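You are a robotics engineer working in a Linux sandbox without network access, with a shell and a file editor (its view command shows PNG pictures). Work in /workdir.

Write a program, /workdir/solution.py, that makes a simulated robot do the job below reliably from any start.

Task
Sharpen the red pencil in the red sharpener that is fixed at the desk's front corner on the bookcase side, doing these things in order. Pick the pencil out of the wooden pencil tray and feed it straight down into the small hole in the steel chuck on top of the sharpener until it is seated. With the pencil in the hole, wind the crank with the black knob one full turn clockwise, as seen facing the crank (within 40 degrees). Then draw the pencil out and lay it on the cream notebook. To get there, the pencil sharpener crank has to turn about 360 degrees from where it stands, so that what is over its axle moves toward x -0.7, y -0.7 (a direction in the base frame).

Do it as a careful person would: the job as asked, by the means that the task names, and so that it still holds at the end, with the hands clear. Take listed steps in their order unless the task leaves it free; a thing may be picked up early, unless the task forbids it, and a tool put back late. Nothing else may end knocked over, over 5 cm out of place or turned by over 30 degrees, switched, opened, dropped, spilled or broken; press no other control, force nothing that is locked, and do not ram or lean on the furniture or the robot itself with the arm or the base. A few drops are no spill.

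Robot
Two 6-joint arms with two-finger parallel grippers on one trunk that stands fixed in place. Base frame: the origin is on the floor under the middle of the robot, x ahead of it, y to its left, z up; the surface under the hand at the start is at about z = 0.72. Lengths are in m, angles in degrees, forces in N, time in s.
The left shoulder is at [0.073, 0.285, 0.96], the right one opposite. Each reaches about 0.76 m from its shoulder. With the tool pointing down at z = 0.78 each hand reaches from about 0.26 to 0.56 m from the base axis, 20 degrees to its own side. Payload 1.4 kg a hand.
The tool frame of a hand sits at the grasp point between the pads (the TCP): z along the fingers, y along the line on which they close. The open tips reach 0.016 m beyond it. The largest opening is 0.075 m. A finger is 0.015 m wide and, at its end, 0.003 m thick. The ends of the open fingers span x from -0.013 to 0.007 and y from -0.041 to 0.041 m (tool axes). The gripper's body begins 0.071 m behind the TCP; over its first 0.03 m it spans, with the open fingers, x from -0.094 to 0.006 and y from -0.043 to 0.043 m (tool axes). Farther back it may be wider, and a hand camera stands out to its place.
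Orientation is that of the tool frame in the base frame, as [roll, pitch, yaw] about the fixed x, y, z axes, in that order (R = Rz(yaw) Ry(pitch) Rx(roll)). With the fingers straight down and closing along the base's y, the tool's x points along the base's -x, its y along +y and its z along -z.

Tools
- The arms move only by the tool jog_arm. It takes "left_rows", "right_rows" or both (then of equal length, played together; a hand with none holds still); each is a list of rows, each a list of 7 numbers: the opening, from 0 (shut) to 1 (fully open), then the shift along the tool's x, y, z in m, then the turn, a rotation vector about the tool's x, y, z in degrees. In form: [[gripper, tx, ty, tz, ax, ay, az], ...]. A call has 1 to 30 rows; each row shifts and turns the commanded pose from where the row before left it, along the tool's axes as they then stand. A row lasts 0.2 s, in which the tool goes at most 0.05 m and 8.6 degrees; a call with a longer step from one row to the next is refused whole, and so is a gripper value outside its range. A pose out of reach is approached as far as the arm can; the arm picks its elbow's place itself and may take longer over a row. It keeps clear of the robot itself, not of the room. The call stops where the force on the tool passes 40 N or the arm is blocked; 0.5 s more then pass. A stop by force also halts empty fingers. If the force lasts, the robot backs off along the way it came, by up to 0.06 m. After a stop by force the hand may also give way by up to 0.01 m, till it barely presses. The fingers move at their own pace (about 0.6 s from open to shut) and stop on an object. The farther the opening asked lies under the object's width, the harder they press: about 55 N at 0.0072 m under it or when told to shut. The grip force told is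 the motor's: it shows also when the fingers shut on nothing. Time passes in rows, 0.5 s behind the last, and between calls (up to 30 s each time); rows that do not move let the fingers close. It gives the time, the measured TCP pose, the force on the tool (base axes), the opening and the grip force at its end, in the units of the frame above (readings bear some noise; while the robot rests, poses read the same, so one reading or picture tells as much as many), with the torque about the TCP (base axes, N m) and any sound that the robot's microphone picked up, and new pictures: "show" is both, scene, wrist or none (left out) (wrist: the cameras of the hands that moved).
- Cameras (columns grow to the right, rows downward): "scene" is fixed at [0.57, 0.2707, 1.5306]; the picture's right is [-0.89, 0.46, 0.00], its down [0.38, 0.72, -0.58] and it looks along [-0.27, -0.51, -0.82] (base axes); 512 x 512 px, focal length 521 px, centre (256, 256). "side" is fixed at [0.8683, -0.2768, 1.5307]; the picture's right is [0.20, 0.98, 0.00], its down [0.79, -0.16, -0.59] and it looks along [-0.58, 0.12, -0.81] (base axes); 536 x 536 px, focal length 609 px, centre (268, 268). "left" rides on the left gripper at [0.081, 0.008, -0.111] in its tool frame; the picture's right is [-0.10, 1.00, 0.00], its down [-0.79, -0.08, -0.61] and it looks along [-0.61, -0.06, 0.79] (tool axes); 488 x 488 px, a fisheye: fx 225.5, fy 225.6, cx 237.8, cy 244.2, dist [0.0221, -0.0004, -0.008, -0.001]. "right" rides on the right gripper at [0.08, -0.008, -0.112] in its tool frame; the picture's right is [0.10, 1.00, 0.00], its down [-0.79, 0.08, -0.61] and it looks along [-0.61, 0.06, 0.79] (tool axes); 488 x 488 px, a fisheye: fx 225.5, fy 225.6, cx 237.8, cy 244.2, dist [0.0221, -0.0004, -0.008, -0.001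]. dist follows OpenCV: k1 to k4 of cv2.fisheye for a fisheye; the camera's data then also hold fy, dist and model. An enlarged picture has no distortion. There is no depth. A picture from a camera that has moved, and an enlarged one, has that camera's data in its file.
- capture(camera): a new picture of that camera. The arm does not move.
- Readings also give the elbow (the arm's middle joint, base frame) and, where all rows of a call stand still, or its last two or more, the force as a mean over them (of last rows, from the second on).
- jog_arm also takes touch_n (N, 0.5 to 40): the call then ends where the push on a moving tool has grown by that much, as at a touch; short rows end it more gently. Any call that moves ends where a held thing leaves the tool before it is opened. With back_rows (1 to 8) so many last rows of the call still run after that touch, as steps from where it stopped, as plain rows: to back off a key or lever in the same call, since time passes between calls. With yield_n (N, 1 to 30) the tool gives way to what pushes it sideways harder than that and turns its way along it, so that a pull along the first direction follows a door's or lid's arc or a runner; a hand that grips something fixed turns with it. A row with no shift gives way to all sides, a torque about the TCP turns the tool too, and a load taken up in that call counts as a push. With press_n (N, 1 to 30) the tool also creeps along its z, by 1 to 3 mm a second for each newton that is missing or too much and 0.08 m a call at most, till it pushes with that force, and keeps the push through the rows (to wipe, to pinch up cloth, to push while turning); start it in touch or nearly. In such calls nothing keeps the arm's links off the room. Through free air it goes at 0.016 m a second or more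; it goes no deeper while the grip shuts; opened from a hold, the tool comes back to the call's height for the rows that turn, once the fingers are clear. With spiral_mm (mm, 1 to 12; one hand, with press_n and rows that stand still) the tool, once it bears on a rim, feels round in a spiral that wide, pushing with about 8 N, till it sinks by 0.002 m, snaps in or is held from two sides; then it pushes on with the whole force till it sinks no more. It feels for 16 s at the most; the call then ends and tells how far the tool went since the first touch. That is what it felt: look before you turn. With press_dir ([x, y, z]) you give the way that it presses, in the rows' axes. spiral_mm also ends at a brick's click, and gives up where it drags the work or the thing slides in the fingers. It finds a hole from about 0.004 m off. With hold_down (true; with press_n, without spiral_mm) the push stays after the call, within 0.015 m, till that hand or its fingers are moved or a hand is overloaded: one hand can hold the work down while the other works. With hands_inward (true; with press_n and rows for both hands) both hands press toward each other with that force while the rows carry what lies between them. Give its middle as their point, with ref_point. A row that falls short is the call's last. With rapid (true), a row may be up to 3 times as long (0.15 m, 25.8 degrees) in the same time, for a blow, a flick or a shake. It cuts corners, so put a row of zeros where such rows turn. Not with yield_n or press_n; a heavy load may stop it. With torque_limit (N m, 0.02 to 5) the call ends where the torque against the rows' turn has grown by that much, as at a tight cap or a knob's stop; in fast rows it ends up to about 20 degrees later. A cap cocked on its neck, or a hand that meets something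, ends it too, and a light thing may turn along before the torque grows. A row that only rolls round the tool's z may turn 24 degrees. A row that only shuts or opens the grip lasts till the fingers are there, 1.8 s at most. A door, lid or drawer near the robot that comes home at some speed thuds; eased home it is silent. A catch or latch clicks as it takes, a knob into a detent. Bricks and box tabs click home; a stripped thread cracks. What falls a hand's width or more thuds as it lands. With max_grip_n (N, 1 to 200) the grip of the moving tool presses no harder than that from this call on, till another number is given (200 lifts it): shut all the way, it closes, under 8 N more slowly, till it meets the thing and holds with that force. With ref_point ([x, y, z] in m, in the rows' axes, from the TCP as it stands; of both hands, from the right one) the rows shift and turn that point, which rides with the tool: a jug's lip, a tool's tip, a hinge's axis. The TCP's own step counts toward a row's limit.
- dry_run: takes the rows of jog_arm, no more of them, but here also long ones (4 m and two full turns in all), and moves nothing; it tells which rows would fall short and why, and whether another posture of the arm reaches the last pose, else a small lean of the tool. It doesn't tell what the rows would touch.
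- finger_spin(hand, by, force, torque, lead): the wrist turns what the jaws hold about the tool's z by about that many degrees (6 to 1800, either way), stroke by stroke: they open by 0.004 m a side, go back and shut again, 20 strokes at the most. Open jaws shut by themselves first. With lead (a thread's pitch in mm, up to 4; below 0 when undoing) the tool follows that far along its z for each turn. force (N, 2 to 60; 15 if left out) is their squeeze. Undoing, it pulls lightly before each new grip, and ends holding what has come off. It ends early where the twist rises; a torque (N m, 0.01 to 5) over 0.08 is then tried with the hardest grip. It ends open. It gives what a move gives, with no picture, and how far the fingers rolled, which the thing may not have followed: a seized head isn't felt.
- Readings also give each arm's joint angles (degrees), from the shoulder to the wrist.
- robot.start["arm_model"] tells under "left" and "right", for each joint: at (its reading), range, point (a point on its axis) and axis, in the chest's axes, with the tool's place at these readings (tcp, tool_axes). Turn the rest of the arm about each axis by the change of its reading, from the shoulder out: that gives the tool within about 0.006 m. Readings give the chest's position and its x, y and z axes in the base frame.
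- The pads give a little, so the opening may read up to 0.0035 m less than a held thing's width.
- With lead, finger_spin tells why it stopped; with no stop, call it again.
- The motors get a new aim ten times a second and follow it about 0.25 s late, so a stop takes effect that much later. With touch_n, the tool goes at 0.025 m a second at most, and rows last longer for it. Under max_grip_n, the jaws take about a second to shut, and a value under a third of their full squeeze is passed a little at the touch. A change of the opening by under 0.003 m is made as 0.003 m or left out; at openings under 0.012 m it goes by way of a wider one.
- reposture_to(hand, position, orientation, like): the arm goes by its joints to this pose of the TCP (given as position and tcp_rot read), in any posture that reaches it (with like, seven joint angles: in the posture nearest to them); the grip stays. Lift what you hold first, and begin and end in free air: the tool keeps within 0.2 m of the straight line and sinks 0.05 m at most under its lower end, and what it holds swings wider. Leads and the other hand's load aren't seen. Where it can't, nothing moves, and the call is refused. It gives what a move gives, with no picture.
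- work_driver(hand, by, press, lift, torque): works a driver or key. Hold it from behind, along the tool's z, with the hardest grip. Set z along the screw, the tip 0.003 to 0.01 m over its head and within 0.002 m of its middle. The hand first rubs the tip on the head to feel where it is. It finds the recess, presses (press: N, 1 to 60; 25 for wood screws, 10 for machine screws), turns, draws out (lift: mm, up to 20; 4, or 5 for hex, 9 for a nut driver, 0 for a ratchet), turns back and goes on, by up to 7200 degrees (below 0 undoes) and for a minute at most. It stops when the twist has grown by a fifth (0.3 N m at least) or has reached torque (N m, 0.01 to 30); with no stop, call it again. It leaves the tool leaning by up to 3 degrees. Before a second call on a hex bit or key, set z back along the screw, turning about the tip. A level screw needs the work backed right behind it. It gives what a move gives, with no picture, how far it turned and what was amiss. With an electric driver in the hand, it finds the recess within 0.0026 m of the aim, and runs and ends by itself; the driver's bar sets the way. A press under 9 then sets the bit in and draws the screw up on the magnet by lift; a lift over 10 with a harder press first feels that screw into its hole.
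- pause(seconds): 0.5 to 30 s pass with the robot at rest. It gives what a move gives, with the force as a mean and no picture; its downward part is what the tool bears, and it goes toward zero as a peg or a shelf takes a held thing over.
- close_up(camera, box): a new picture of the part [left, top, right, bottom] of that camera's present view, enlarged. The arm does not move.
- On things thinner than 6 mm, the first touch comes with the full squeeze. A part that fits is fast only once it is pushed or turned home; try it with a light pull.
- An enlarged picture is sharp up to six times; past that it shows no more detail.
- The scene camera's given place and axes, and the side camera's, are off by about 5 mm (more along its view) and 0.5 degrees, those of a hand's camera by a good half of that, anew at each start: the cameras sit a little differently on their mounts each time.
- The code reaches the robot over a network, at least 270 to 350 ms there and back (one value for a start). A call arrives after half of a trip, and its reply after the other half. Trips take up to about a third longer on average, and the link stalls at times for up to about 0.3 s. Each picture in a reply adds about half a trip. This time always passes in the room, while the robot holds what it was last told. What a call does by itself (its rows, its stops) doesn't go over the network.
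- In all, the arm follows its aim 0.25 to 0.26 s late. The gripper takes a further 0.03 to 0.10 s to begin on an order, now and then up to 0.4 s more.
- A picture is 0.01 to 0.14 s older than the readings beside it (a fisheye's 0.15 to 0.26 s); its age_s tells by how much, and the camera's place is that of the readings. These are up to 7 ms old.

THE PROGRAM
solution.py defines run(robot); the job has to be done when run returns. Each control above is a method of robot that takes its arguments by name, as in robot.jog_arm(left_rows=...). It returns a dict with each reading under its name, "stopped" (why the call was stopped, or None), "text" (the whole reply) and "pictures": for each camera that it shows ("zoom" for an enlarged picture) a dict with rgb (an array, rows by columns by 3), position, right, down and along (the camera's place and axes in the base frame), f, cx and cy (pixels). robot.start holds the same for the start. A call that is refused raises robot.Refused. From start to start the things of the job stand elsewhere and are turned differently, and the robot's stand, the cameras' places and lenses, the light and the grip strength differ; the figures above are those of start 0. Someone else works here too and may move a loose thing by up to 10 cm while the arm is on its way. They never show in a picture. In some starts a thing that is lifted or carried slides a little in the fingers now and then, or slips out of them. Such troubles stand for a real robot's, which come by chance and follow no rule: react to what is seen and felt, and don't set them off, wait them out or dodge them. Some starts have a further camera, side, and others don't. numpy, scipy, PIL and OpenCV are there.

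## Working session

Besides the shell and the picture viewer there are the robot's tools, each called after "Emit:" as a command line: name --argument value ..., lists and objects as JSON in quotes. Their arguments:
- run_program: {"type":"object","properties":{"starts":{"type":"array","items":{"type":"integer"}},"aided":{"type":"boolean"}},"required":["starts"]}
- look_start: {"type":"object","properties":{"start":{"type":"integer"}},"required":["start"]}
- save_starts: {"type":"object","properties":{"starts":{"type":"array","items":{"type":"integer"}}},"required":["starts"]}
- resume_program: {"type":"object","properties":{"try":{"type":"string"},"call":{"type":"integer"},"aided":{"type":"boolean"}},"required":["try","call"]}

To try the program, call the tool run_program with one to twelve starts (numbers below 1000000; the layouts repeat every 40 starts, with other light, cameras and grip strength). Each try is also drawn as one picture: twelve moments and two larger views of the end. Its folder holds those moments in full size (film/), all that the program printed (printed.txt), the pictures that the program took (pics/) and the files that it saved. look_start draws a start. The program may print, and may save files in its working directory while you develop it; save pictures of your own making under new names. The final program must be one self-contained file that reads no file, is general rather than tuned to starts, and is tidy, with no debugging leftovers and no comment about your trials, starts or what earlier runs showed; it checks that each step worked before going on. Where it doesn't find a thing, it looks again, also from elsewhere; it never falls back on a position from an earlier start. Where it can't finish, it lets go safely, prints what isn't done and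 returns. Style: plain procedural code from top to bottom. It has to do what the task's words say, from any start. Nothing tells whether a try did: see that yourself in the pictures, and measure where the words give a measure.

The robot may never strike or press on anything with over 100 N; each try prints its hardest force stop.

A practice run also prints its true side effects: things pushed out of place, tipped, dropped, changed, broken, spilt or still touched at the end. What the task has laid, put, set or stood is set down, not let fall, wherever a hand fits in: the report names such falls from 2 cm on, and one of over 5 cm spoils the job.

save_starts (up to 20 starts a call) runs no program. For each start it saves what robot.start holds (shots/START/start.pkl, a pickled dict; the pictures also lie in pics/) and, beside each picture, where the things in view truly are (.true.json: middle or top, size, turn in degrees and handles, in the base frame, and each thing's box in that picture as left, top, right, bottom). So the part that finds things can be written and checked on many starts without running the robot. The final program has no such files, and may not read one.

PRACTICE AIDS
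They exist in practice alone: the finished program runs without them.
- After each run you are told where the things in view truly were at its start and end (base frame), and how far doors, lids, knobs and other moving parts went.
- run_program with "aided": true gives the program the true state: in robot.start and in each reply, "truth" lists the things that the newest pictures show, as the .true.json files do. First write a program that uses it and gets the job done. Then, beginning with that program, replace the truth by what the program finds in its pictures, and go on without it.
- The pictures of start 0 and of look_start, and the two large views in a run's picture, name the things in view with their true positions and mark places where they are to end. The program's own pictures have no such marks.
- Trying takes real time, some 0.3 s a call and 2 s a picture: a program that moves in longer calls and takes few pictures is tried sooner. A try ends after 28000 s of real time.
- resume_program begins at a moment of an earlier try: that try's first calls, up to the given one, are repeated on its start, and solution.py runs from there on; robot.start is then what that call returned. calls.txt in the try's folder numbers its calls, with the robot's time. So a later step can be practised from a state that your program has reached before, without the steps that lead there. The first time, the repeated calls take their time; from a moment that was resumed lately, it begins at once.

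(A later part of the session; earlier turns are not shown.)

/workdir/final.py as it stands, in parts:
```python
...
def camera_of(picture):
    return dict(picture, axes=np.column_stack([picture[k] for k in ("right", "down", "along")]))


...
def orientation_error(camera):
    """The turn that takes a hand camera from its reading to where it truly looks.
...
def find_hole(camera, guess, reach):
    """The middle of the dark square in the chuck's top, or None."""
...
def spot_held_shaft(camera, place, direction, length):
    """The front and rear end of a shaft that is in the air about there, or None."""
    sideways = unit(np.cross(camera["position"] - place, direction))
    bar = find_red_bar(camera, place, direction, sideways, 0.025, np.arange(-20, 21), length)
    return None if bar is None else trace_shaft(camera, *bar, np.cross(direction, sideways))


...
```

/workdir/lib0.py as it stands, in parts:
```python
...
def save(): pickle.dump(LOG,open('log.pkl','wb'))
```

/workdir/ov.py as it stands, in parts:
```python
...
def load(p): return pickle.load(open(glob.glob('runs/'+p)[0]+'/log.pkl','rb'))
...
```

Emit:
run_program --starts '[30,31,32,33,34]' --aided false

```text
start 30: the program ran to its end; ended at 348 s after 302 calls; force stops 0; side effects: none; picture: runs/028_start30/film.png
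truly, at the start (base frame, m): pencil middle [0.495, -0.346, 0.728], turned -135.0 degrees; sharpener hole top [0.481, 0.0, 0.802], turned -135.0 degrees; pencil sharpener crank middle [0.414, 0.031, 0.786], turned to 0.0 degrees (shut 0.0, open 360.0); stamp book middle [0.395, -0.252, 0.726], turned -52.0 degrees; coin purse middle [0.237, -0.336, 0.733]; shavings drawer middle [0.469, 0.012, 0.74], slid to 0.0 (shut 0.0, open 0.051); pencil middle [0.481, -0.332, 0.728], turned -135.0 degrees; pencil tray middle [0.494, -0.347, 0.726], turned 45.0 degrees; pencil middle [0.509, -0.36, 0.728], turned -135.0 degrees; music box lid middle [0.192, -0.504, 0.796], turned to -0.0 degrees (shut 0.0, open 100.0); music box crank middle [0.13, -0.463, 0.758], turned to 0.1 degrees (shut 0.0, open 360.0); desk calendar middle [0.409, -0.531, 0.785], turned -135.0 degrees; letter drawer middle [0.401, -0.218, 0.624], slid to 0.0 (shut 0.0, open 0.296); music box middle [0.194, -0.506, 0.755], turned -135.0 degrees; guide book middle [0.689, -0.251, 0.815], turned -135.0 degrees; guide book middle [0.711, -0.23, 0.815], turned -135.0 degrees
truly, at the end (base frame, m): pencil middle [0.393, -0.259, 0.736], turned -110.0 degrees; sharpener hole top [0.481, 0.0, 0.802], turned -135.0 degrees; pencil sharpener crank middle [0.414, 0.031, 0.784], turned to 363.5 degrees (shut 0.0, open 360.0); stamp book middle [0.394, -0.252, 0.726], turned -52.0 degrees; pencil middle [0.474, -0.324, 0.728], turned 134.0 degrees; pencil tray middle [0.494, -0.345, 0.726], turned 44.0 degrees; pencil middle [0.51, -0.36, 0.728], turned -134.0 degrees; coin purse middle [0.237, -0.336, 0.733]; letter drawer middle [0.401, -0.218, 0.624], slid to 0.0 (shut 0.0, open 0.296); shavings drawer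 middle [0.469, 0.012, 0.74], slid to 0.0 (shut 0.0, open 0.051); guide book middle [0.689, -0.251, 0.815], turned -135.0 degrees; guide book middle [0.711, -0.23, 0.815], turned -135.0 degrees; desk calendar middle [0.409, -0.531, 0.785], turned -135.0 degrees; guide book middle [0.732, -0.209, 0.815], turned -135.0 degrees; music box lid middle [0.192, -0.504, 0.796], turned to -0.0 degrees (shut 0.0, open 100.0); music box middle [0.194, -0.506, 0.755], turned -135.0 degrees
truly, parts that move: pencil sharpener crank turns from 0 (shut) to 360 (open) degrees: 0 at the start, -0.8 to 364.2 on the way, 363.5 at the end; shavings drawer slides from 0 (shut) to 51 (open) mm: 0 at the start, 0 to 0 on the way, 0 at the end; music box lid turns from 0 (shut) to 100 (open) degrees: -0 at the start, -0 to -0 on the way, -0 at the end; music box crank turns from 0 (shut) to 360 (open) degrees: 0.1 at the start, 0.1 to 0.1 on the way, 0.1 at the end; letter drawer slides from 0 (shut) to 296 (open) mm: 0 at the start, 0 to 0 on the way, 0 at the end
Trouble with feeding the pencil into the sharpener: the pencil left the right hand.
Done: the pencil is sharpened and lies on the notebook.

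start 31: the program ran to its end; ended at 291 s after 238 calls; force stops 0; side effects: none; picture: runs/028_start31/film.png
truly, at the start (base frame, m): pencil middle [0.581, -0.261, 0.728], turned -135.0 degrees; sharpener hole top [0.516, 0.035, 0.802], turned -135.0 degrees; pencil sharpener crank middle [0.449, 0.067, 0.786], turned to 0.0 degrees (shut 0.0, open 360.0); stamp book middle [0.485, -0.16, 0.726], turned 99.0 degrees; music box lid middle [0.228, -0.468, 0.796], turned to -0.0 degrees (shut 0.0, open 100.0); alarm clock hour button middle [0.119, -0.552, 0.782], slid to -0.0 (shut 0.0, open 0.002); music box middle [0.23, -0.47, 0.755], turned -135.0 degrees; music box crank middle [0.166, -0.427, 0.758], turned to 0.1 degrees (shut 0.0, open 360.0); alarm clock minute button middle [0.091, -0.57, 0.782], slid to -0.0 (shut 0.0, open 0.002); snake plant middle [0.219, -0.686, 0.97], turned 45.0 degrees; alarm switch middle [0.058, -0.592, 0.787], slid to 0.0 (shut 0.0, open 0.016); alarm clock middle [0.081, -0.576, 0.75], turned -147.0 degrees; coin purse middle [0.272, -0.301, 0.733]; desk calendar middle [0.495, -0.446, 0.785], turned -135.0 degrees; shavings drawer middle [0.504, 0.047, 0.74], slid to 0.0 (shut 0.0, open 0.051); receipt drawer middle [0.125, -0.496, 0.626], slid to 0.0 (shut 0.0, open 0.296)
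truly, at the end (base frame, m): pencil middle [0.482, -0.162, 0.736], turned -56.0 degrees; sharpener hole top [0.516, 0.035, 0.802], turned -135.0 degrees; pencil sharpener crank middle [0.449, 0.067, 0.782], turned to 369.7 degrees (shut 0.0, open 360.0); stamp book middle [0.485, -0.16, 0.726], turned 99.0 degrees; pencil middle [0.567, -0.247, 0.728], turned -135.0 degrees; pencil tray middle [0.581, -0.262, 0.726], turned 45.0 degrees; pencil middle [0.596, -0.275, 0.728], turned -135.0 degrees; letter drawer middle [0.437, -0.182, 0.624], slid to 0.0 (shut 0.0, open 0.296); guide book middle [0.725, -0.216, 0.815], turned -135.0 degrees; shavings drawer middle [0.504, 0.047, 0.74], slid to 0.0 (shut 0.0, open 0.051); coin purse middle [0.272, -0.301, 0.733]; desk calendar middle [0.495, -0.446, 0.785], turned -135.0 degrees; guide book middle [0.746, -0.195, 0.815], turned -135.0 degrees; guide book middle [0.767, -0.173, 0.815], turned -135.0 degrees; music box lid middle [0.228, -0.468, 0.796], turned to -0.0 degrees (shut 0.0, open 100.0); music box middle [0.23, -0.47, 0.755], turned -135.0 degrees
truly, parts that move: pencil sharpener crank turns from 0 (shut) to 360 (open) degrees: 0 at the start, -0.5 to 369.7 on the way, 369.7 at the end; music box lid turns from 0 (shut) to 100 (open) degrees: -0 at the start, -0 to -0 on the way, -0 at the end; alarm clock hour button slides from 0 (shut) to 2 (open) mm: -0 at the start, -0 to -0 on the way, -0 at the end; music box crank turns from 0 (shut) to 360 (open) degrees: 0.1 at the start, 0.1 to 0.1 on the way, 0.1 at the end; alarm clock minute button slides from 0 (shut) to 2 (open) mm: -0 at the start, -0 to -0 on the way, -0 at the end; alarm switch slides from 0 (shut) to 16 (open) mm: 0 at the start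, 0 to 0 on the way, 0 at the end; shavings drawer slides from 0 (shut) to 51 (open) mm: 0 at the start, 0 to 0 on the way, 0 at the end; receipt drawer slides from 0 (shut) to 296 (open) mm: 0 at the start, 0 to 0 on the way, 0 at the end
Trouble with winding the crank: stopped in row 1 (left hand): the held thing left the tool; the commanded pose is now the measured one.
Done: the pencil is sharpened and lies on the notebook.

start 32: the program ran to its end; ended at 291 s after 246 calls; force stops 0; side effects: none; picture: runs/028_start32/film.png
truly, at the start (base frame, m): pencil middle [0.533, -0.308, 0.728], turned -135.0 degrees; sharpener hole top [0.481, 0.0, 0.802], turned -135.0 degrees; pencil sharpener crank middle [0.414, 0.031, 0.786], turned to 0.0 degrees (shut 0.0, open 360.0); stamp book middle [0.445, -0.198, 0.726], turned 110.0 degrees; coin purse middle [0.237, -0.336, 0.733]; shavings drawer middle [0.469, 0.012, 0.74], slid to 0.0 (shut 0.0, open 0.051); music box lid middle [0.192, -0.504, 0.796], turned to -0.0 degrees (shut 0.0, open 100.0); pencil middle [0.519, -0.294, 0.728], turned -135.0 degrees; desk calendar middle [0.447, -0.493, 0.785], turned -135.0 degrees; music box crank middle [0.13, -0.463, 0.758], turned to 0.1 degrees (shut 0.0, open 360.0); pencil tray middle [0.532, -0.309, 0.726], turned 45.0 degrees; pencil middle [0.548, -0.322, 0.728], turned -135.0 degrees; music box middle [0.194, -0.506, 0.755], turned -135.0 degrees; letter drawer middle [0.401, -0.218, 0.624], slid to 0.0 (shut 0.0, open 0.296); guide book middle [0.689, -0.251, 0.815], turned -135.0 degrees; guide book middle [0.711, -0.23, 0.815], turned -135.0 degrees
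truly, at the end (base frame, m): pencil middle [0.452, -0.208, 0.736], turned -128.0 degrees; sharpener hole top [0.481, 0.0, 0.802], turned -135.0 degrees; pencil sharpener crank middle [0.414, 0.031, 0.784], turned to 363.8 degrees (shut 0.0, open 360.0); stamp book middle [0.443, -0.196, 0.726], turned 111.0 degrees; pencil middle [0.521, -0.295, 0.728], turned -135.0 degrees; pencil tray middle [0.534, -0.31, 0.726], turned 45.0 degrees; pencil middle [0.549, -0.323, 0.728], turned -135.0 degrees; shavings drawer middle [0.469, 0.012, 0.74], slid to 0.0 (shut 0.0, open 0.051); guide book middle [0.689, -0.251, 0.815], turned -135.0 degrees; guide book middle [0.711, -0.23, 0.815], turned -135.0 degrees; letter drawer middle [0.401, -0.218, 0.624], slid to 0.0 (shut 0.0, open 0.296); guide book middle [0.732, -0.209, 0.815], turned -135.0 degrees; coin purse middle [0.237, -0.336, 0.733]; desk calendar middle [0.447, -0.493, 0.785], turned -135.0 degrees; music box lid middle [0.192, -0.504, 0.796], turned to -0.0 degrees (shut 0.0, open 100.0); music box middle [0.194, -0.506, 0.755], turned -135.0 degrees
truly, parts that move: pencil sharpener crank turns from 0 (shut) to 360 (open) degrees: 0 at the start, 0 to 363.8 on the way, 363.8 at the end; shavings drawer slides from 0 (shut) to 51 (open) mm: 0 at the start, 0 to 0 on the way, 0 at the end; music box lid turns from 0 (shut) to 100 (open) degrees: -0 at the start, -0 to -0 on the way, -0 at the end; music box crank turns from 0 (shut) to 360 (open) degrees: 0.1 at the start, 0.1 to 0.1 on the way, 0.1 at the end; letter drawer slides from 0 (shut) to 296 (open) mm: 0 at the start, 0 to 0 on the way, 0 at the end
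Trouble with feeding the pencil into the sharpener: the right hand does not get to its place.
Trouble with feeding the pencil into the sharpener: the pencil does not stand in the chuck.
Done: the pencil is sharpened and lies on the notebook.

start 33: the program ran to its end; ended at 283 s after 248 calls; force stops 0; side effects: none; picture: runs/028_start33/film.png
truly, at the start (base frame, m): pencil middle [0.556, -0.356, 0.728], turned -135.0 degrees; sharpener hole top [0.552, 0.0, 0.802], turned -135.0 degrees; pencil sharpener crank middle [0.484, 0.031, 0.786], turned to 0.0 degrees (shut 0.0, open 360.0); stamp book middle [0.467, -0.246, 0.726], turned -47.0 degrees; coin purse middle [0.308, -0.336, 0.733]; music box lid middle [0.263, -0.504, 0.796], turned to -0.0 degrees (shut 0.0, open 100.0); music box crank middle [0.201, -0.463, 0.758], turned to 0.1 degrees (shut 0.0, open 360.0); music box middle [0.265, -0.506, 0.755], turned -135.0 degrees; pencil middle [0.542, -0.342, 0.728], turned -135.0 degrees; desk calendar middle [0.47, -0.541, 0.785], turned -135.0 degrees; shavings drawer middle [0.54, 0.012, 0.74], slid to 0.0 (shut 0.0, open 0.051); pencil tray middle [0.555, -0.357, 0.726], turned 45.0 degrees; pencil middle [0.57, -0.37, 0.728], turned -135.0 degrees; alarm clock hour button middle [0.154, -0.587, 0.782], slid to -0.0 (shut 0.0, open 0.002); letter drawer middle [0.472, -0.218, 0.624], slid to 0.0 (shut 0.0, open 0.296); alarm clock minute button middle [0.127, -0.605, 0.782], slid to -0.0 (shut 0.0, open 0.002)
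truly, at the end (base frame, m): pencil middle [0.466, -0.253, 0.736], turned -105.0 degrees; sharpener hole top [0.552, 0.0, 0.802], turned -135.0 degrees; pencil sharpener crank middle [0.484, 0.031, 0.785], turned to 361.3 degrees (shut 0.0, open 360.0); stamp book middle [0.465, -0.246, 0.726], turned -47.0 degrees; pencil middle [0.543, -0.342, 0.728], turned -135.0 degrees; pencil tray middle [0.556, -0.358, 0.726], turned 45.0 degrees; pencil middle [0.571, -0.371, 0.728], turned -134.0 degrees; coin purse middle [0.308, -0.336, 0.733]; letter drawer middle [0.472, -0.218, 0.624], slid to 0.0 (shut 0.0, open 0.296); shavings drawer middle [0.54, 0.012, 0.74], slid to 0.0 (shut 0.0, open 0.051); guide book middle [0.76, -0.251, 0.815], turned -135.0 degrees; guide book middle [0.781, -0.23, 0.815], turned -135.0 degrees; guide book middle [0.803, -0.209, 0.815], turned -135.0 degrees; desk calendar middle [0.47, -0.541, 0.785], turned -135.0 degrees; music box lid middle [0.263, -0.504, 0.796], turned to -0.0 degrees (shut 0.0, open 100.0); music box middle [0.265, -0.506, 0.755], turned -135.0 degrees
truly, parts that move: pencil sharpener crank turns from 0 (shut) to 360 (open) degrees: 0 at the start, 0 to 361.3 on the way, 361.3 at the end; music box lid turns from 0 (shut) to 100 (open) degrees: -0 at the start, -0 to -0 on the way, -0 at the end; music box crank turns from 0 (shut) to 360 (open) degrees: 0.1 at the start, 0.1 to 0.1 on the way, 0.1 at the end; shavings drawer slides from 0 (shut) to 51 (open) mm: 0 at the start, 0 to 0 on the way, 0 at the end; alarm clock hour button slides from 0 (shut) to 2 (open) mm: -0 at the start, -0 to -0 on the way, -0 at the end; letter drawer slides from 0 (shut) to 296 (open) mm: 0 at the start, 0 to 0 on the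 way, 0 at the end; alarm clock minute button slides from 0 (shut) to 2 (open) mm: -0 at the start, -0 to -0 on the way, -0 at the end
Trouble with winding the crank: stopped in row 1 (left hand): the held thing left the tool; the commanded pose is now the measured one.
Done: the pencil is sharpened and lies on the notebook.

start 34: the program ran to its end; ended at 298 s after 234 calls; force stops 0; side effects: none; picture: runs/028_start34/film.png
truly, at the start (base frame, m): pencil middle [0.548, -0.294, 0.728], turned -135.0 degrees; sharpener hole top [0.481, 0.0, 0.802], turned -135.0 degrees; pencil sharpener crank middle [0.414, 0.031, 0.786], turned to 0.0 degrees (shut 0.0, open 360.0); stamp book middle [0.459, -0.195, 0.726], turned -38.0 degrees; coin purse middle [0.237, -0.336, 0.733]; shavings drawer middle [0.469, 0.012, 0.74], slid to 0.0 (shut 0.0, open 0.051); pencil middle [0.533, -0.28, 0.728], turned -135.0 degrees; music box lid middle [0.192, -0.504, 0.796], turned to -0.0 degrees (shut 0.0, open 100.0); desk calendar middle [0.462, -0.479, 0.785], turned -135.0 degrees; pencil tray middle [0.547, -0.295, 0.726], turned 45.0 degrees; pencil middle [0.562, -0.308, 0.728], turned -135.0 degrees; music box crank middle [0.13, -0.463, 0.758], turned to 0.1 degrees (shut 0.0, open 360.0); letter drawer middle [0.401, -0.218, 0.624], slid to 0.0 (shut 0.0, open 0.296); music box middle [0.194, -0.506, 0.755], turned -135.0 degrees; guide book middle [0.689, -0.251, 0.815], turned -135.0 degrees; guide book middle [0.711, -0.23, 0.815], turned -135.0 degrees
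truly, at the end (base frame, m): pencil middle [0.464, -0.194, 0.736], turned -8.0 degrees; sharpener hole top [0.481, 0.0, 0.802], turned -135.0 degrees; pencil sharpener crank middle [0.414, 0.032, 0.79], turned to 349.9 degrees (shut 0.0, open 360.0); stamp book middle [0.464, -0.196, 0.726], turned -39.0 degrees; pencil middle [0.536, -0.282, 0.728], turned -134.0 degrees; pencil tray middle [0.551, -0.297, 0.726], turned 47.0 degrees; pencil middle [0.566, -0.309, 0.728], turned -133.0 degrees; guide book middle [0.689, -0.251, 0.815], turned -135.0 degrees; letter drawer middle [0.401, -0.218, 0.624], slid to 0.0 (shut 0.0, open 0.296); shavings drawer middle [0.469, 0.012, 0.74], slid to 0.0 (shut 0.0, open 0.051); guide book middle [0.711, -0.23, 0.815], turned -135.0 degrees; coin purse middle [0.237, -0.336, 0.733]; desk calendar middle [0.462, -0.479, 0.785], turned -135.0 degrees; guide book middle [0.732, -0.209, 0.815], turned -135.0 degrees; music box lid middle [0.192, -0.504, 0.796], turned to -0.0 degrees (shut 0.0, open 100.0); music box middle [0.194, -0.506, 0.755], turned -135.0 degrees
truly, parts that move: pencil sharpener crank turns from 0 (shut) to 360 (open) degrees: 0 at the start, -0.2 to 352.9 on the way, 349.9 at the end; shavings drawer slides from 0 (shut) to 51 (open) mm: 0 at the start, 0 to 0 on the way, 0 at the end; music box lid turns from 0 (shut) to 100 (open) degrees: -0 at the start, -0 to -0 on the way, -0 at the end; music box crank turns from 0 (shut) to 360 (open) degrees: 0.1 at the start, 0.1 to 0.1 on the way, 0.1 at the end; letter drawer slides from 0 (shut) to 296 (open) mm: 0 at the start, 0 to 0 on the way, 0 at the end
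Done: the pencil is sharpened and lies on the notebook.
```

View /workdir/runs/028_start32/film.png

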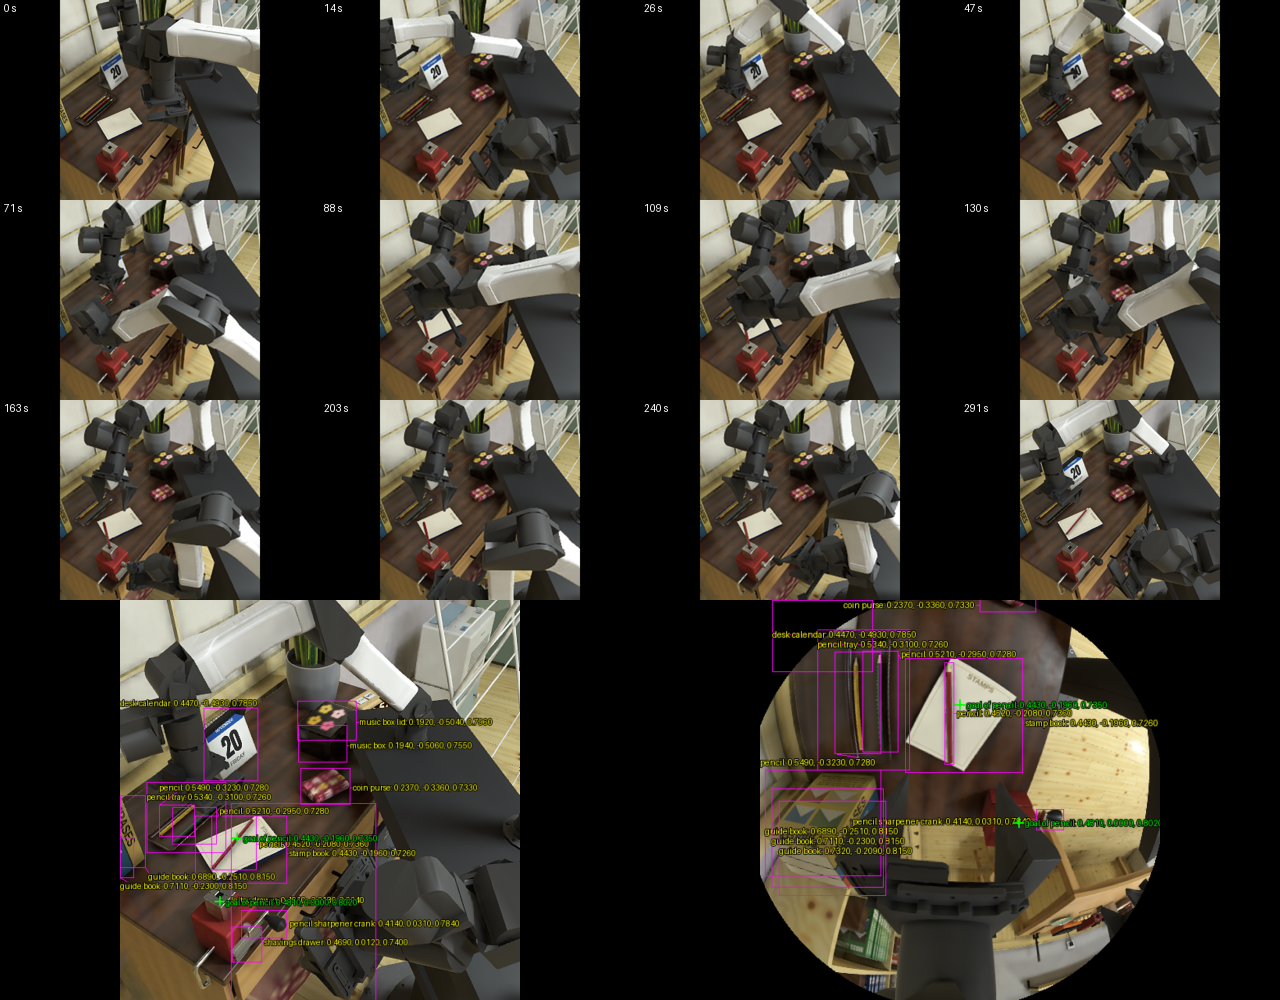

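```bash
cd /workdir && ls runs/028_start32 runs/028_start32/pics | head -120; sed -n 1,130p runs/028_start32/calls.txt | cut -c1-150
```

```text
runs/028_start32:
calls.txt
film
film.png
pics
printed.txt
solution.py

runs/028_start32/pics:
000_left.json
000_left.png
000_right.json
000_right.png
000_scene.json
000_scene.png
000_side.json
000_side.png
001_scene.json
001_scene.png
003_scene.json
003_scene.png
004_zoom.json
004_zoom.png
014_scene.json
014_scene.png
015_zoom.json
015_zoom.png
017_right.json
017_right.png
018_zoom.json
018_zoom.png
023_right.json
023_right.png
024_zoom.json
024_zoom.png
026_right.json
026_right.png
027_zoom.json
027_zoom.png
032_right.json
032_right.png
033_zoom.json
033_zoom.png
038_right.json
038_right.png
039_zoom.json
039_zoom.png
044_right.json
044_right.png
045_zoom.json
045_zoom.png
059_right.json
059_right.png
063_left.json
063_left.png
064_zoom.json
064_zoom.png
067_left.json
067_left.png
068_zoom.json
068_zoom.png
085_right.json
085_right.png
086_zoom.json
086_zoom.png
089_left.json
089_left.png
090_zoom.json
090_zoom.png
091_zoom.json
091_zoom.png
095_left.json
095_left.png
096_zoom.json
096_zoom.png
097_zoom.json
097_zoom.png
100_left.json
100_left.png
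102_zoom.json
102_zoom.png
103_zoom.json
103_zoom.png
107_left.json
107_left.png
108_zoom.json
108_zoom.png
110_zoom.json
110_zoom.png
112_left.json
112_left.png
113_zoom.json
113_zoom.png
114_zoom.json
114_zoom.png
116_left.json
116_left.png
117_zoom.json
117_zoom.png
119_zoom.json
119_zoom.png
121_left.json
121_left.png
122_zoom.json
122_zoom.png
123_zoom.json
123_zoom.png
125_left.json
125_left.png
126_zoom.json
126_zoom.png
127_zoom.json
127_zoom.png
130_left.json
130_left.png
131_zoom.json
131_zoom.png
132_zoom.json
132_zoom.png
134_left.json
1 0.7 s capture
2 1.9 s jog_arm
3 2.3 s capture
4 3.6 s close_up
5 6.6 s jog_arm
6 7.6 s jog_arm
7 8.8 s jog_arm
8 9.9 s jog_arm
9 11.1 s jog_arm
10 14.1 s jog_arm
11 15.2 s jog_arm
12 15.5 s capture
13 16.7 s close_up
14 17.9 s jog_arm
15 18.2 s capture
16 19.0 s close_up
17 20.8 s jog_arm
18 22.3 s jog_arm
19 23.3 s jog_arm
20 23.6 s capture
21 24.1 s close_up
22 25.3 s jog_arm
23 25.6 s capture
24 26.1 s close_up
25 27.2 s jog_arm
26 28.3 s jog_arm
27 29.3 s jog_arm
28 29.7 s capture
29 30.2 s close_up
30 31.4 s jog_arm
31 32.5 s jog_arm
32 33.6 s jog_arm
33 33.9 s capture
34 34.4 s close_up
35 35.6 s jog_arm
36 36.6 s jog_arm
37 37.7 s jog_arm
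38 38.0 s capture
39 38.5 s close_up
40 39.7 s jog_arm
41 40.8 s jog_arm
42 41.9 s jog_arm
43 42.9 s jog_arm
44 45.7 s jog_arm
45 47.0 s jog_arm
46 48.8 s jog_arm
47 50.2 s jog_arm
48 51.9 s jog_arm
49 53.9 s jog_arm
50 54.2 s capture
51 58.0 s jog_arm
52 59.0 s jog_arm
53 59.3 s capture
54 59.8 s close_up
55 61.2 s jog_arm
56 62.3 s jog_arm
57 62.7 s capture
58 63.2 s close_up
59 65.6 s jog_arm
60 66.9 s jog_arm
61 67.9 s jog_arm
62 68.9 s jog_arm
63 69.9 s jog_arm
64 70.9 s jog_arm
65 72.0 s jog_arm
66 73.5 s jog_arm
67 74.7 s jog_arm
68 76.5 s jog_arm
69 80.2 s jog_arm
70 82.0 s jog_arm
71 82.3 s capture
72 82.9 s close_up
73 84.0 s jog_arm
74 85.1 s jog_arm
75 85.4 s capture
76 85.9 s close_up
77 86.5 s close_up
78 87.9 s jog_arm
79 89.0 s jog_arm
80 89.3 s capture
81 89.9 s close_up
82 90.4 s close_up
83 91.6 s jog_arm
84 92.6 s jog_arm
85 92.9 s capture
86 93.5 s close_up
87 94.0 s close_up
88 95.3 s jog_arm
89 96.3 s jog_arm
90 97.4 s jog_arm
91 97.8 s capture
92 98.3 s close_up
93 98.9 s close_up
94 100.1 s jog_arm
95 100.5 s capture
96 101.0 s close_up
97 101.5 s close_up
98 102.8 s jog_arm
99 103.1 s capture
100 103.6 s close_up
101 104.1 s close_up
102 105.4 s jog_arm
103 105.8 s capture
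104 106.3 s close_up
105 106.8 s close_up
106 108.0 s jog_arm
107 108.3 s capture
108 108.8 s close_up
109 109.4 s close_up
110 110.6 s jog_arm
111 110.9 s capture
112 111.4 s close_up
113 112.0 s close_up
114 113.2 s jog_arm
115 113.5 s capture
116 114.0 s close_up
117 114.6 s close_up
118 115.8 s jog_arm
119 116.9 s jog_arm
120 117.9 s jog_arm
121 119.0 s jog_arm
122 120.0 s jog_arm
123 121.1 s jog_arm
124 122.1 s jog_arm
125 123.1 s jog_arm
126 124.1 s jog_arm
127 128.0 s jog_arm
128 129.7 s jog_arm
129 132.0 s jog_arm
130 133.2 s jog_arm
```

```bash
cd /workdir && sed -n 126,150p runs/028_start32/calls.txt | cut -c1-150; ls runs/028_start32/pics/*.png | sed 's#.*/##' | tr '\n' ' '; cmp solution.py final.py && echo same
```

```text
126 124.1 s jog_arm
127 128.0 s jog_arm
128 129.7 s jog_arm
129 132.0 s jog_arm
130 133.2 s jog_arm
131 134.2 s jog_arm
132 134.6 s capture
133 135.1 s close_up
134 136.6 s jog_arm
135 138.0 s jog_arm
136 139.8 s jog_arm
137 140.9 s jog_arm
138 141.2 s capture
139 141.6 s close_up
140 143.7 s jog_arm
141 144.1 s capture
142 144.6 s close_up
143 146.3 s jog_arm
144 146.6 s capture
145 147.2 s close_up
146 151.2 s jog_arm
147 153.3 s jog_arm
148 154.4 s jog_arm
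149 156.6 s jog_arm
150 157.6 s jog_arm
000_left.png 000_right.png 000_scene.png 000_side.png 001_scene.png 003_scene.png 004_zoom.png 014_scene.png 015_zoom.png 017_right.png 018_zoom.png 023_right.png 024_zoom.png 026_right.png 027_zoom.png 032_right.png 033_zoom.png 038_right.png 039_zoom.png 044_right.png 045_zoom.png 059_right.png 063_left.png 064_zoom.png 067_left.png 068_zoom.png 085_right.png 086_zoom.png 089_left.png 090_zoom.png 091_zoom.png 095_left.png 096_zoom.png 097_zoom.png 100_left.png 102_zoom.png 103_zoom.png 107_left.png 108_zoom.png 110_zoom.png 112_left.png 113_zoom.png 114_zoom.png 116_left.png 117_zoom.png 119_zoom.png 121_left.png 122_zoom.png 123_zoom.png 125_left.png 126_zoom.png 127_zoom.png 130_left.png 131_zoom.png 132_zoom.png 134_left.png 135_zoom.png 136_zoom.png 154_right.png 155_zoom.png 161_right.png 162_zoom.png 164_left.png 166_zoom.png 168_left.png 169_zoom.png 206_left.png 207_zoom.png 209_left.png 210_zoom.png 246_left.png 247_zoom.png 249_left.png 250_zoom.png 253_right.png 254_zoom.png 257_right.png 258_zoom.png 260_right.png 261_zoom.png 271_right.png 281_right.png 282_zoom.png same
```

```bash
cd /workdir && python3 - <<'E'
from PIL import Image
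n=['154_right','155_zoom','161_right','162_zoom','003_scene','004_zoom','014_scene','015_zoom']
W=400
im=Image.new('RGB',(4*W,2*W))
for i,k in enumerate(n):
    im.paste(Image.open(f'runs/028_start32/pics/{k}.png').convert('RGB').resize((W,W)),(i%4*W,i//4*W))
im.save('v/a.png')
E
```

```text
(no output)
```

View /workdir/v/a.png

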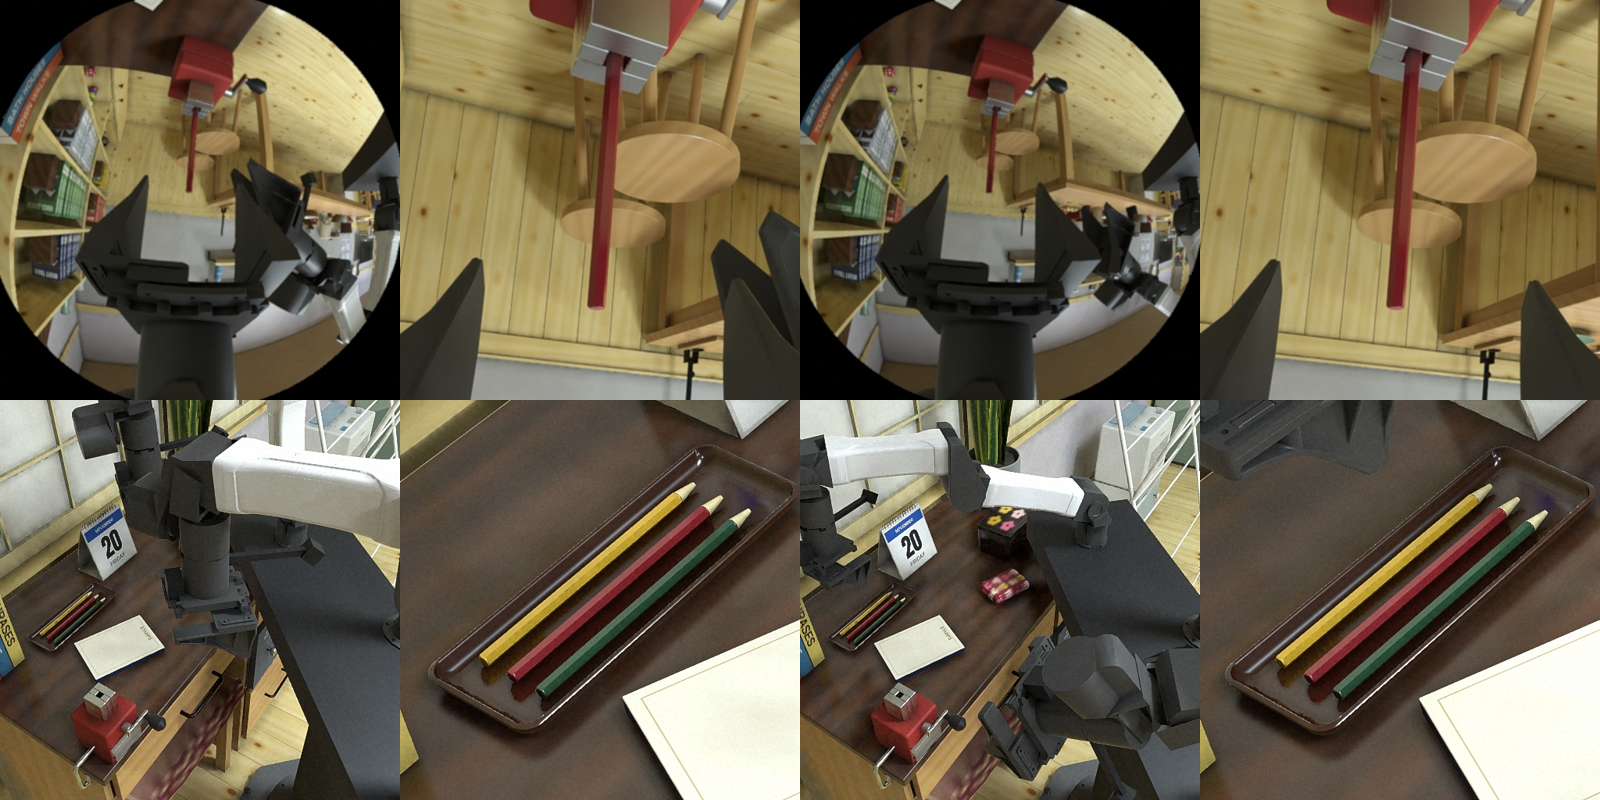

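```bash
cd /workdir && cat runs/028_start32/pics/154_right.json; echo; cat runs/028_start32/pics/155_zoom.json; echo; cat p9_dev.py; cat ov.py | head -60
```

```text
{"position": [0.3715, -0.1674, 1.011], "right": [-0.8716, 0.4833, -0.0826], "down": [-0.0333, 0.1097, 0.9934], "along": [0.4891, 0.8686, -0.0795], "f": 225.5, "cx": 237.8, "cy": 244.2, "fy": 225.6, "dist": [0.0221, -0.0004, -0.008, -0.001], "model": "fisheye", "age_s": 0.174}
{"position": [0.3715, -0.1674, 1.011], "right": [-0.8716, 0.4832, -0.0827], "down": [-0.0334, 0.1096, 0.9934], "along": [0.4891, 0.8686, -0.0794], "f": 612.9, "cx": 258.5, "cy": 400.6, "age_s": 0.17}


# ---- development only
import pickle, time as _time, traceback
np.set_printoptions(precision=4, suppress=True, linewidth=200)
_LOG = []; _S = {'depth': 0, 'truth': {}, 'rig': None}
def _fmt(x):
    if isinstance(x, dict): return '<%s>' % x.get('name', 'd')
    if isinstance(x, (tuple, list)): return '(' + ' '.join(_fmt(y) for y in x) + ')'
    if isinstance(x, np.ndarray): return np.array2string(x.round(4), separator=',').replace('\n', '').replace(' ', '') if x.size < 8 else '<arr>'
    if isinstance(x, (float, np.floating)): return '%.4g' % x
    return str(x)
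def _say(*a): print('%6.1f' % _S.get('t', 0), '  ' * _S['depth'], *a)
def _tr(name):
    t = _S['truth'].get(name)
    return '' if t is None else ' '.join(f'{k}={t[k]}' for k in ('centre', 'top', 'yaw', 'tilt', 'foot_top_z', 'now', 'handles') if k in t)
class _Proxy:
    def __init__(self, robot): self.r = robot; self.start = robot.start; self.Refused = robot.Refused; self.note(robot.start)
    def note(self, r):
        seen = set()
        for t in r.get('truth', []) or []:
            if t['name'] not in seen: _S['truth'][t['name']] = t; seen.add(t['name'])
        _S['t'] = r.get('time', _S.get('t', 0)); _S['fresh'] = 'pencil' in seen
    def __getattr__(self, n):
        def call(**k):
            r = getattr(self.r, n)(**k); self.note(r)
            extra = [l for l in r['text'].split('\n') if not l.startswith(('time', 'left_', 'right_', 'chest', 'stops so', 'stopped')) and l.strip() and 'joints allow' not in l]
            if n == 'jog_arm':
                _S['n'] = _S.get('n', 0) + 1
                if extra or r.get('stopped'): _say('!!', r.get('stopped'), ' | '.join(extra)[:400])
            return r
        return call
def _wrap(name, show=None, step=False):
    f = globals()[name]
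    def g(*a, **k):
        if step: _say('>', name); _S['depth'] += 1
        try: r = f(*a, **k)
        finally:
            if step: _S['depth'] -= 1
        if show: show(name, a, k, r)
        return r
    globals()[name] = g
def _finder(truth):
    def show(name, a, k, r):
        _LOG.append((name, _S['t'], a, r, dict(_S['truth']))); _say(name, a[0].get('name'), _fmt(r), 'score %.2f' % _S.get('score', 0), '|', _tr(truth))
    return show
def _score(name, a, k, r): _S['score'] = r[0]
def _move(name, a, k, r):
    rig, side, p, R = a[:4]; q, Q = pose(rig, side)
    _say('move', side, _fmt(p), 'err', ((q - p) * 1000).round(1), '%.1fdeg' % np.degrees(Rotation.from_matrix(Q @ R.T).magnitude()), 'n', _S.pop('n', 0), 'F', rig[side + '_contact_force'], 'w', rig[side + '_gripper_width'], 'q', np.delete(np.round(rig[side + '_joint angles']).astype(int), 2), ('miss(A,F,U) %s' % ((np.array([ALONG, FRONT, UP]) @ (held_pencil(rig)[0] - rig['sight of hole'][1])) * 1000).round(1)) if rig['holder'] == 'left' and 'sight of hole' in rig else '')
def _look(name, a, k, r):
    _LOG.append((name, _S['t'], (r,), None, dict(_S['truth'])))
    if a[1] in a[0]['error']: _say('look', a[1], 'E', Rotation.from_matrix(a[0]['error'][a[1]]).as_rotvec(degrees=True).round(1))
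def _plain(name, a, k, r): _say(name, _fmt(r), _S['truth'].get('pencil sharpener crank', {}).get('now') if name == 'spot_knob' else '')
def _held(name, a, k, r): _say(name, _fmt(r), 'held', _fmt(held_pencil(a[0])), 'in tool', _fmt(a[0]['held']), '|', _tr('pencil'))
def _grip(name, a, k, r): _say('grip', a[1], a[2], a[0][a[1] + '_gripper_width'], a[0][a[1] + '_finger_force'], a[0][a[1] + '_contact_force'])
def _press(name, a, k, r):
    rig, side = a[:2]; p, R = pose(rig, side); _S.pop('n', 0)
    _say('press', side, _fmt(a[2:]), k, 'tcp', _fmt(p), 'tip', _fmt(p + R @ FINGERTIP), 'F', rig[side + '_contact_force'], 'held', _fmt(held_pencil(rig)) if rig['holder'] else '', '|', _tr('pencil'))
_wrap('press_down', _press); _wrap('cross_sightings', _plain)
_wrap('best_match', _score)
for _n, _t in (('find_hole', 'sharpener hole'), ('find_book', 'stamp book'), ('find_red_bar', 'pencil'), ('trace_shaft', 'pencil'), ('find_knob', 'pencil sharpener crank')): _wrap(_n, _finder(_t))
_wrap('move', _move); _wrap('look', _look); _wrap('grip', _grip); _wrap('aim_pencil', _held); _wrap('take_pencil', _held)
for _n in ('find_neighbour', 'cone_contrast', 'mount_error', 'pencil_stands', 'spot_knob'): _wrap(_n, _plain)
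for _n in ('pick_up', 'put_down', 'hand_over', 'insert', 'stroke', 'draw_out', 'locate_book', 'locate_pencil', 'get_clear', 'wind_crank'): _wrap(_n, step=True)
_run = run
def run(robot):
    try: _run(_Proxy(robot))
    except Exception: print(traceback.format_exc())
    finally: pickle.dump(_LOG, open('log.pkl', 'wb')); print(' ' * 2100 + '.')
"""python3 ov.py RUNGLOB t0 t1 [names] -> v/a.png"""
import sys,glob,pickle,numpy as np,cv2,mont
import final as F
def load(p): return pickle.load(open(glob.glob('runs/'+p)[0]+'/log.pkl','rb'))
def draw(L,keep=lambda n,t:True,gamma=0.8):
    ims={};
    for name,t,a,r,T in L:
        if not keep(name,t): continue
        cam=a[0];k=id(cam['rgb'])
        if k not in ims: ims[k]=[(255*(cam['rgb']/255.)**gamma).astype(np.uint8),f'{t} {cam.get("name")}']
        im=ims[k][0];px=lambda X:tuple(np.int32(F.to_pixels(cam,np.array(X))*16))
        if r is None:
            if name!='look': ims[k][1]+=' NO:'+name
            continue
        if name=='trace_shaft':
            for e in r[:2]: cv2.circle(im,px(e),48,(0,255,0),1,cv2.LINE_AA,4)
            cv2.line(im,px(r[0]),px(r[1]),(0,255,0),1,cv2.LINE_AA,4)
        if name=='find_red_bar': cv2.line(im,px(r[0]-.01*r[1]),px(r[0]+.01*r[1]),(0,128,255),1,cv2.LINE_AA,4)
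        if name=='find_hole': cv2.polylines(im,[np.array([px(r+.005*(i*F.ALONG+j*F.FRONT)) for i,j in((1,1),(1,-1),(-1,-1),(-1,1))])],True,(0,255,255),1,cv2.LINE_AA,4)
        if name=='find_book': cv2.polylines(im,[np.array([px(r[0]+i*.075*r[1]+j*.055*np.cross(F.UP,r[1])) for i,j in((1,1),(1,-1),(-1,-1),(-1,1))])],True,(0,255,255),1,cv2.LINE_AA,4)
        if name=='find_knob': cv2.polylines(im,[np.array([px(r+.012*F.turn(F.FRONT,q)@F.UP) for q in range(0,360,20)])],True,(0,255,255),1,cv2.LINE_AA,4)
    return list(ims.values())
if __name__=='__main__':
    t0,t1=float(sys.argv[2]),float(sys.argv[3]);names=sys.argv[4:]
    v=draw(load(sys.argv[1]),lambda n,t:t0<=t<=t1 and (any(k in n for k in names) if names else n!='look'))
    print(len(v));mont.mont([a for a,b in v[:12]],4,'v/a.png',[b for a,b in v])
```

```bash
cd /workdir && cat > t18.py <<'E'
import json,numpy as np,final as F,sys
from PIL import Image
def pic(run,k):
    d=json.load(open(f'runs/{run}/pics/{k}.json')); d={a:(np.array(b) if isinstance(b,list) and a!='dist' else b) for a,b in d.items()}
    d['rgb']=np.array(Image.open(f'runs/{run}/pics/{k}.png').convert('RGB')); return F.camera_of(d)
def true(c,E):
    tool=c['axes']@np.linalg.inv(np.array([[0.10,1,0],[-.79,.08,-.61],[-.61,.06,.79]]).T)
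    tcp=c['position']-tool@np.array([.08,-.008,-.112])
    c=dict(c); c['position']=tcp+E@(c['position']-tcp); c['axes']=E@c['axes']; return c
run='028_start32'
E=F.orientation_error(pic(run,'085_right')); print(F.Rotation.from_matrix(E).as_rotvec(degrees=True))
hole=F.find_hole(true(pic(run,'086_zoom'),E),np.array([.481,0,F.CHUCK_Z]),0.03); print(hole)
for a,b in (('154_right','155_zoom'),('161_right','162_zoom')):
    E=F.orientation_error(pic(run,a)); print(F.Rotation.from_matrix(E).as_rotvec(degrees=True))
    c=true(pic(run,b),E)
    ends=F.spot_held_shaft(c,hole+.05*F.UP,-F.UP,.07); print(ends, None if ends is None else ends[1][2]-(F.CHUCK_Z-F.HOLE_DEPTH+F.PENCIL_LENGTH))
E
python3 t18.py
cat > t19.py <<'E'
import glob,re
# the standing check in all logged runs
import final as F
for f in sorted(glob.glob('runs/02[0-7]_*/printed.txt')):
    L=open(f).read().split('\n')
    out=[]
    for i,l in enumerate(L):
        if 'pencil_stands' in l:
            m=re.search(r'trace_shaft right \[\[(.*?)\],\[(.*?)\]\]',L[i-1])
            out.append((l.split()[-1], None if not m else round(1000*(float(m.group(2).split(',')[2])-(F.CHUCK_Z-F.HOLE_DEPTH+F.PENCIL_LENGTH)),1)))
    print(f.split('/')[1],out)
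E
python3 t19.py
```

```text
[-4.51762795  3.12379533  2.71914078]
[0.49118234 0.0377595  0.842     ]
[-4.64654366  2.99336532  2.72825678]
[[0.49153574 0.03756636 0.83475067]
 [0.49117438 0.03776385 0.97375007]] 0.014750069976370628
[-4.82114636  3.08070901  2.54362061]
[[0.49168948 0.03748529 0.83400054]
 [0.49130197 0.03769482 0.97299985]] 0.01399985077315502
020_start17 []
021_start17 []
022_start17 [('True', 2.6), ('True', 3.1)]
022_start19 [('True', 7.0), ('True', 7.5)]
022_start20 [('True', 0.6), ('True', 1.1)]
022_start21 [('True', 10.7), ('True', 11.0)]
022_start22 [('True', -7.5), ('True', -7.0)]
022_start23 [('True', -1.5), ('True', -1.5)]
023_start24 [('True', 2.5), ('True', 2.5)]
023_start25 [('True', 3.3), ('False', None), ('False', None)]
023_start26 [('True', 9.7), ('True', 9.5)]
023_start27 [('True', 1.1), ('True', 1.4)]
023_start28 [('True', -3.4), ('True', -3.3)]
023_start29 [('True', 3.0), ('True', 3.2)]
024_start1 []
024_start2 [('True', 5.5), ('True', 5.2)]
024_start25 [('True', 0.0), ('True', 0.7)]
024_start3 []
024_start4 [('True', 0.6), ('True', 0.6)]
024_start5 [('True', 6.5), ('True', 7.0)]
025_start1 [('True', 1.4), ('True', 0.8)]
025_start3 [('True', 2.3), ('True', 2.1), ('False', None)]
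025_start6 []
025_start7 [('True', 1.7), ('True', 2.3)]
025_start8 [('True', -3.8), ('True', -3.0)]
025_start9 [('True', -7.2), ('True', -6.7)]
026_start10 [('True', -0.1), ('True', -0.1)]
026_start11 [('True', 5.7), ('True', 5.2)]
026_start12 [('True', 7.0), ('True', 7.0)]
026_start13 [('True', 8.1), ('True', 8.3)]
026_start6 [('True', 6.8), ('True', 6.5)]
027_start10 [('True', -0.6), ('True', -0.8)]
027_start43 [('True', 0.0), ('True', -0.2)]
027_start57 [('True', -0.5), ('True', -1.2)]
027_start59 [('True', 9.1), ('True', 9.3)]
027_start61 [('True', 9.3), ('True', 9.9)]
027_start66 [('True', 9.0), ('True', 8.5)]
027_start67 [('True', -2.8), ('True', -2.5)]
```

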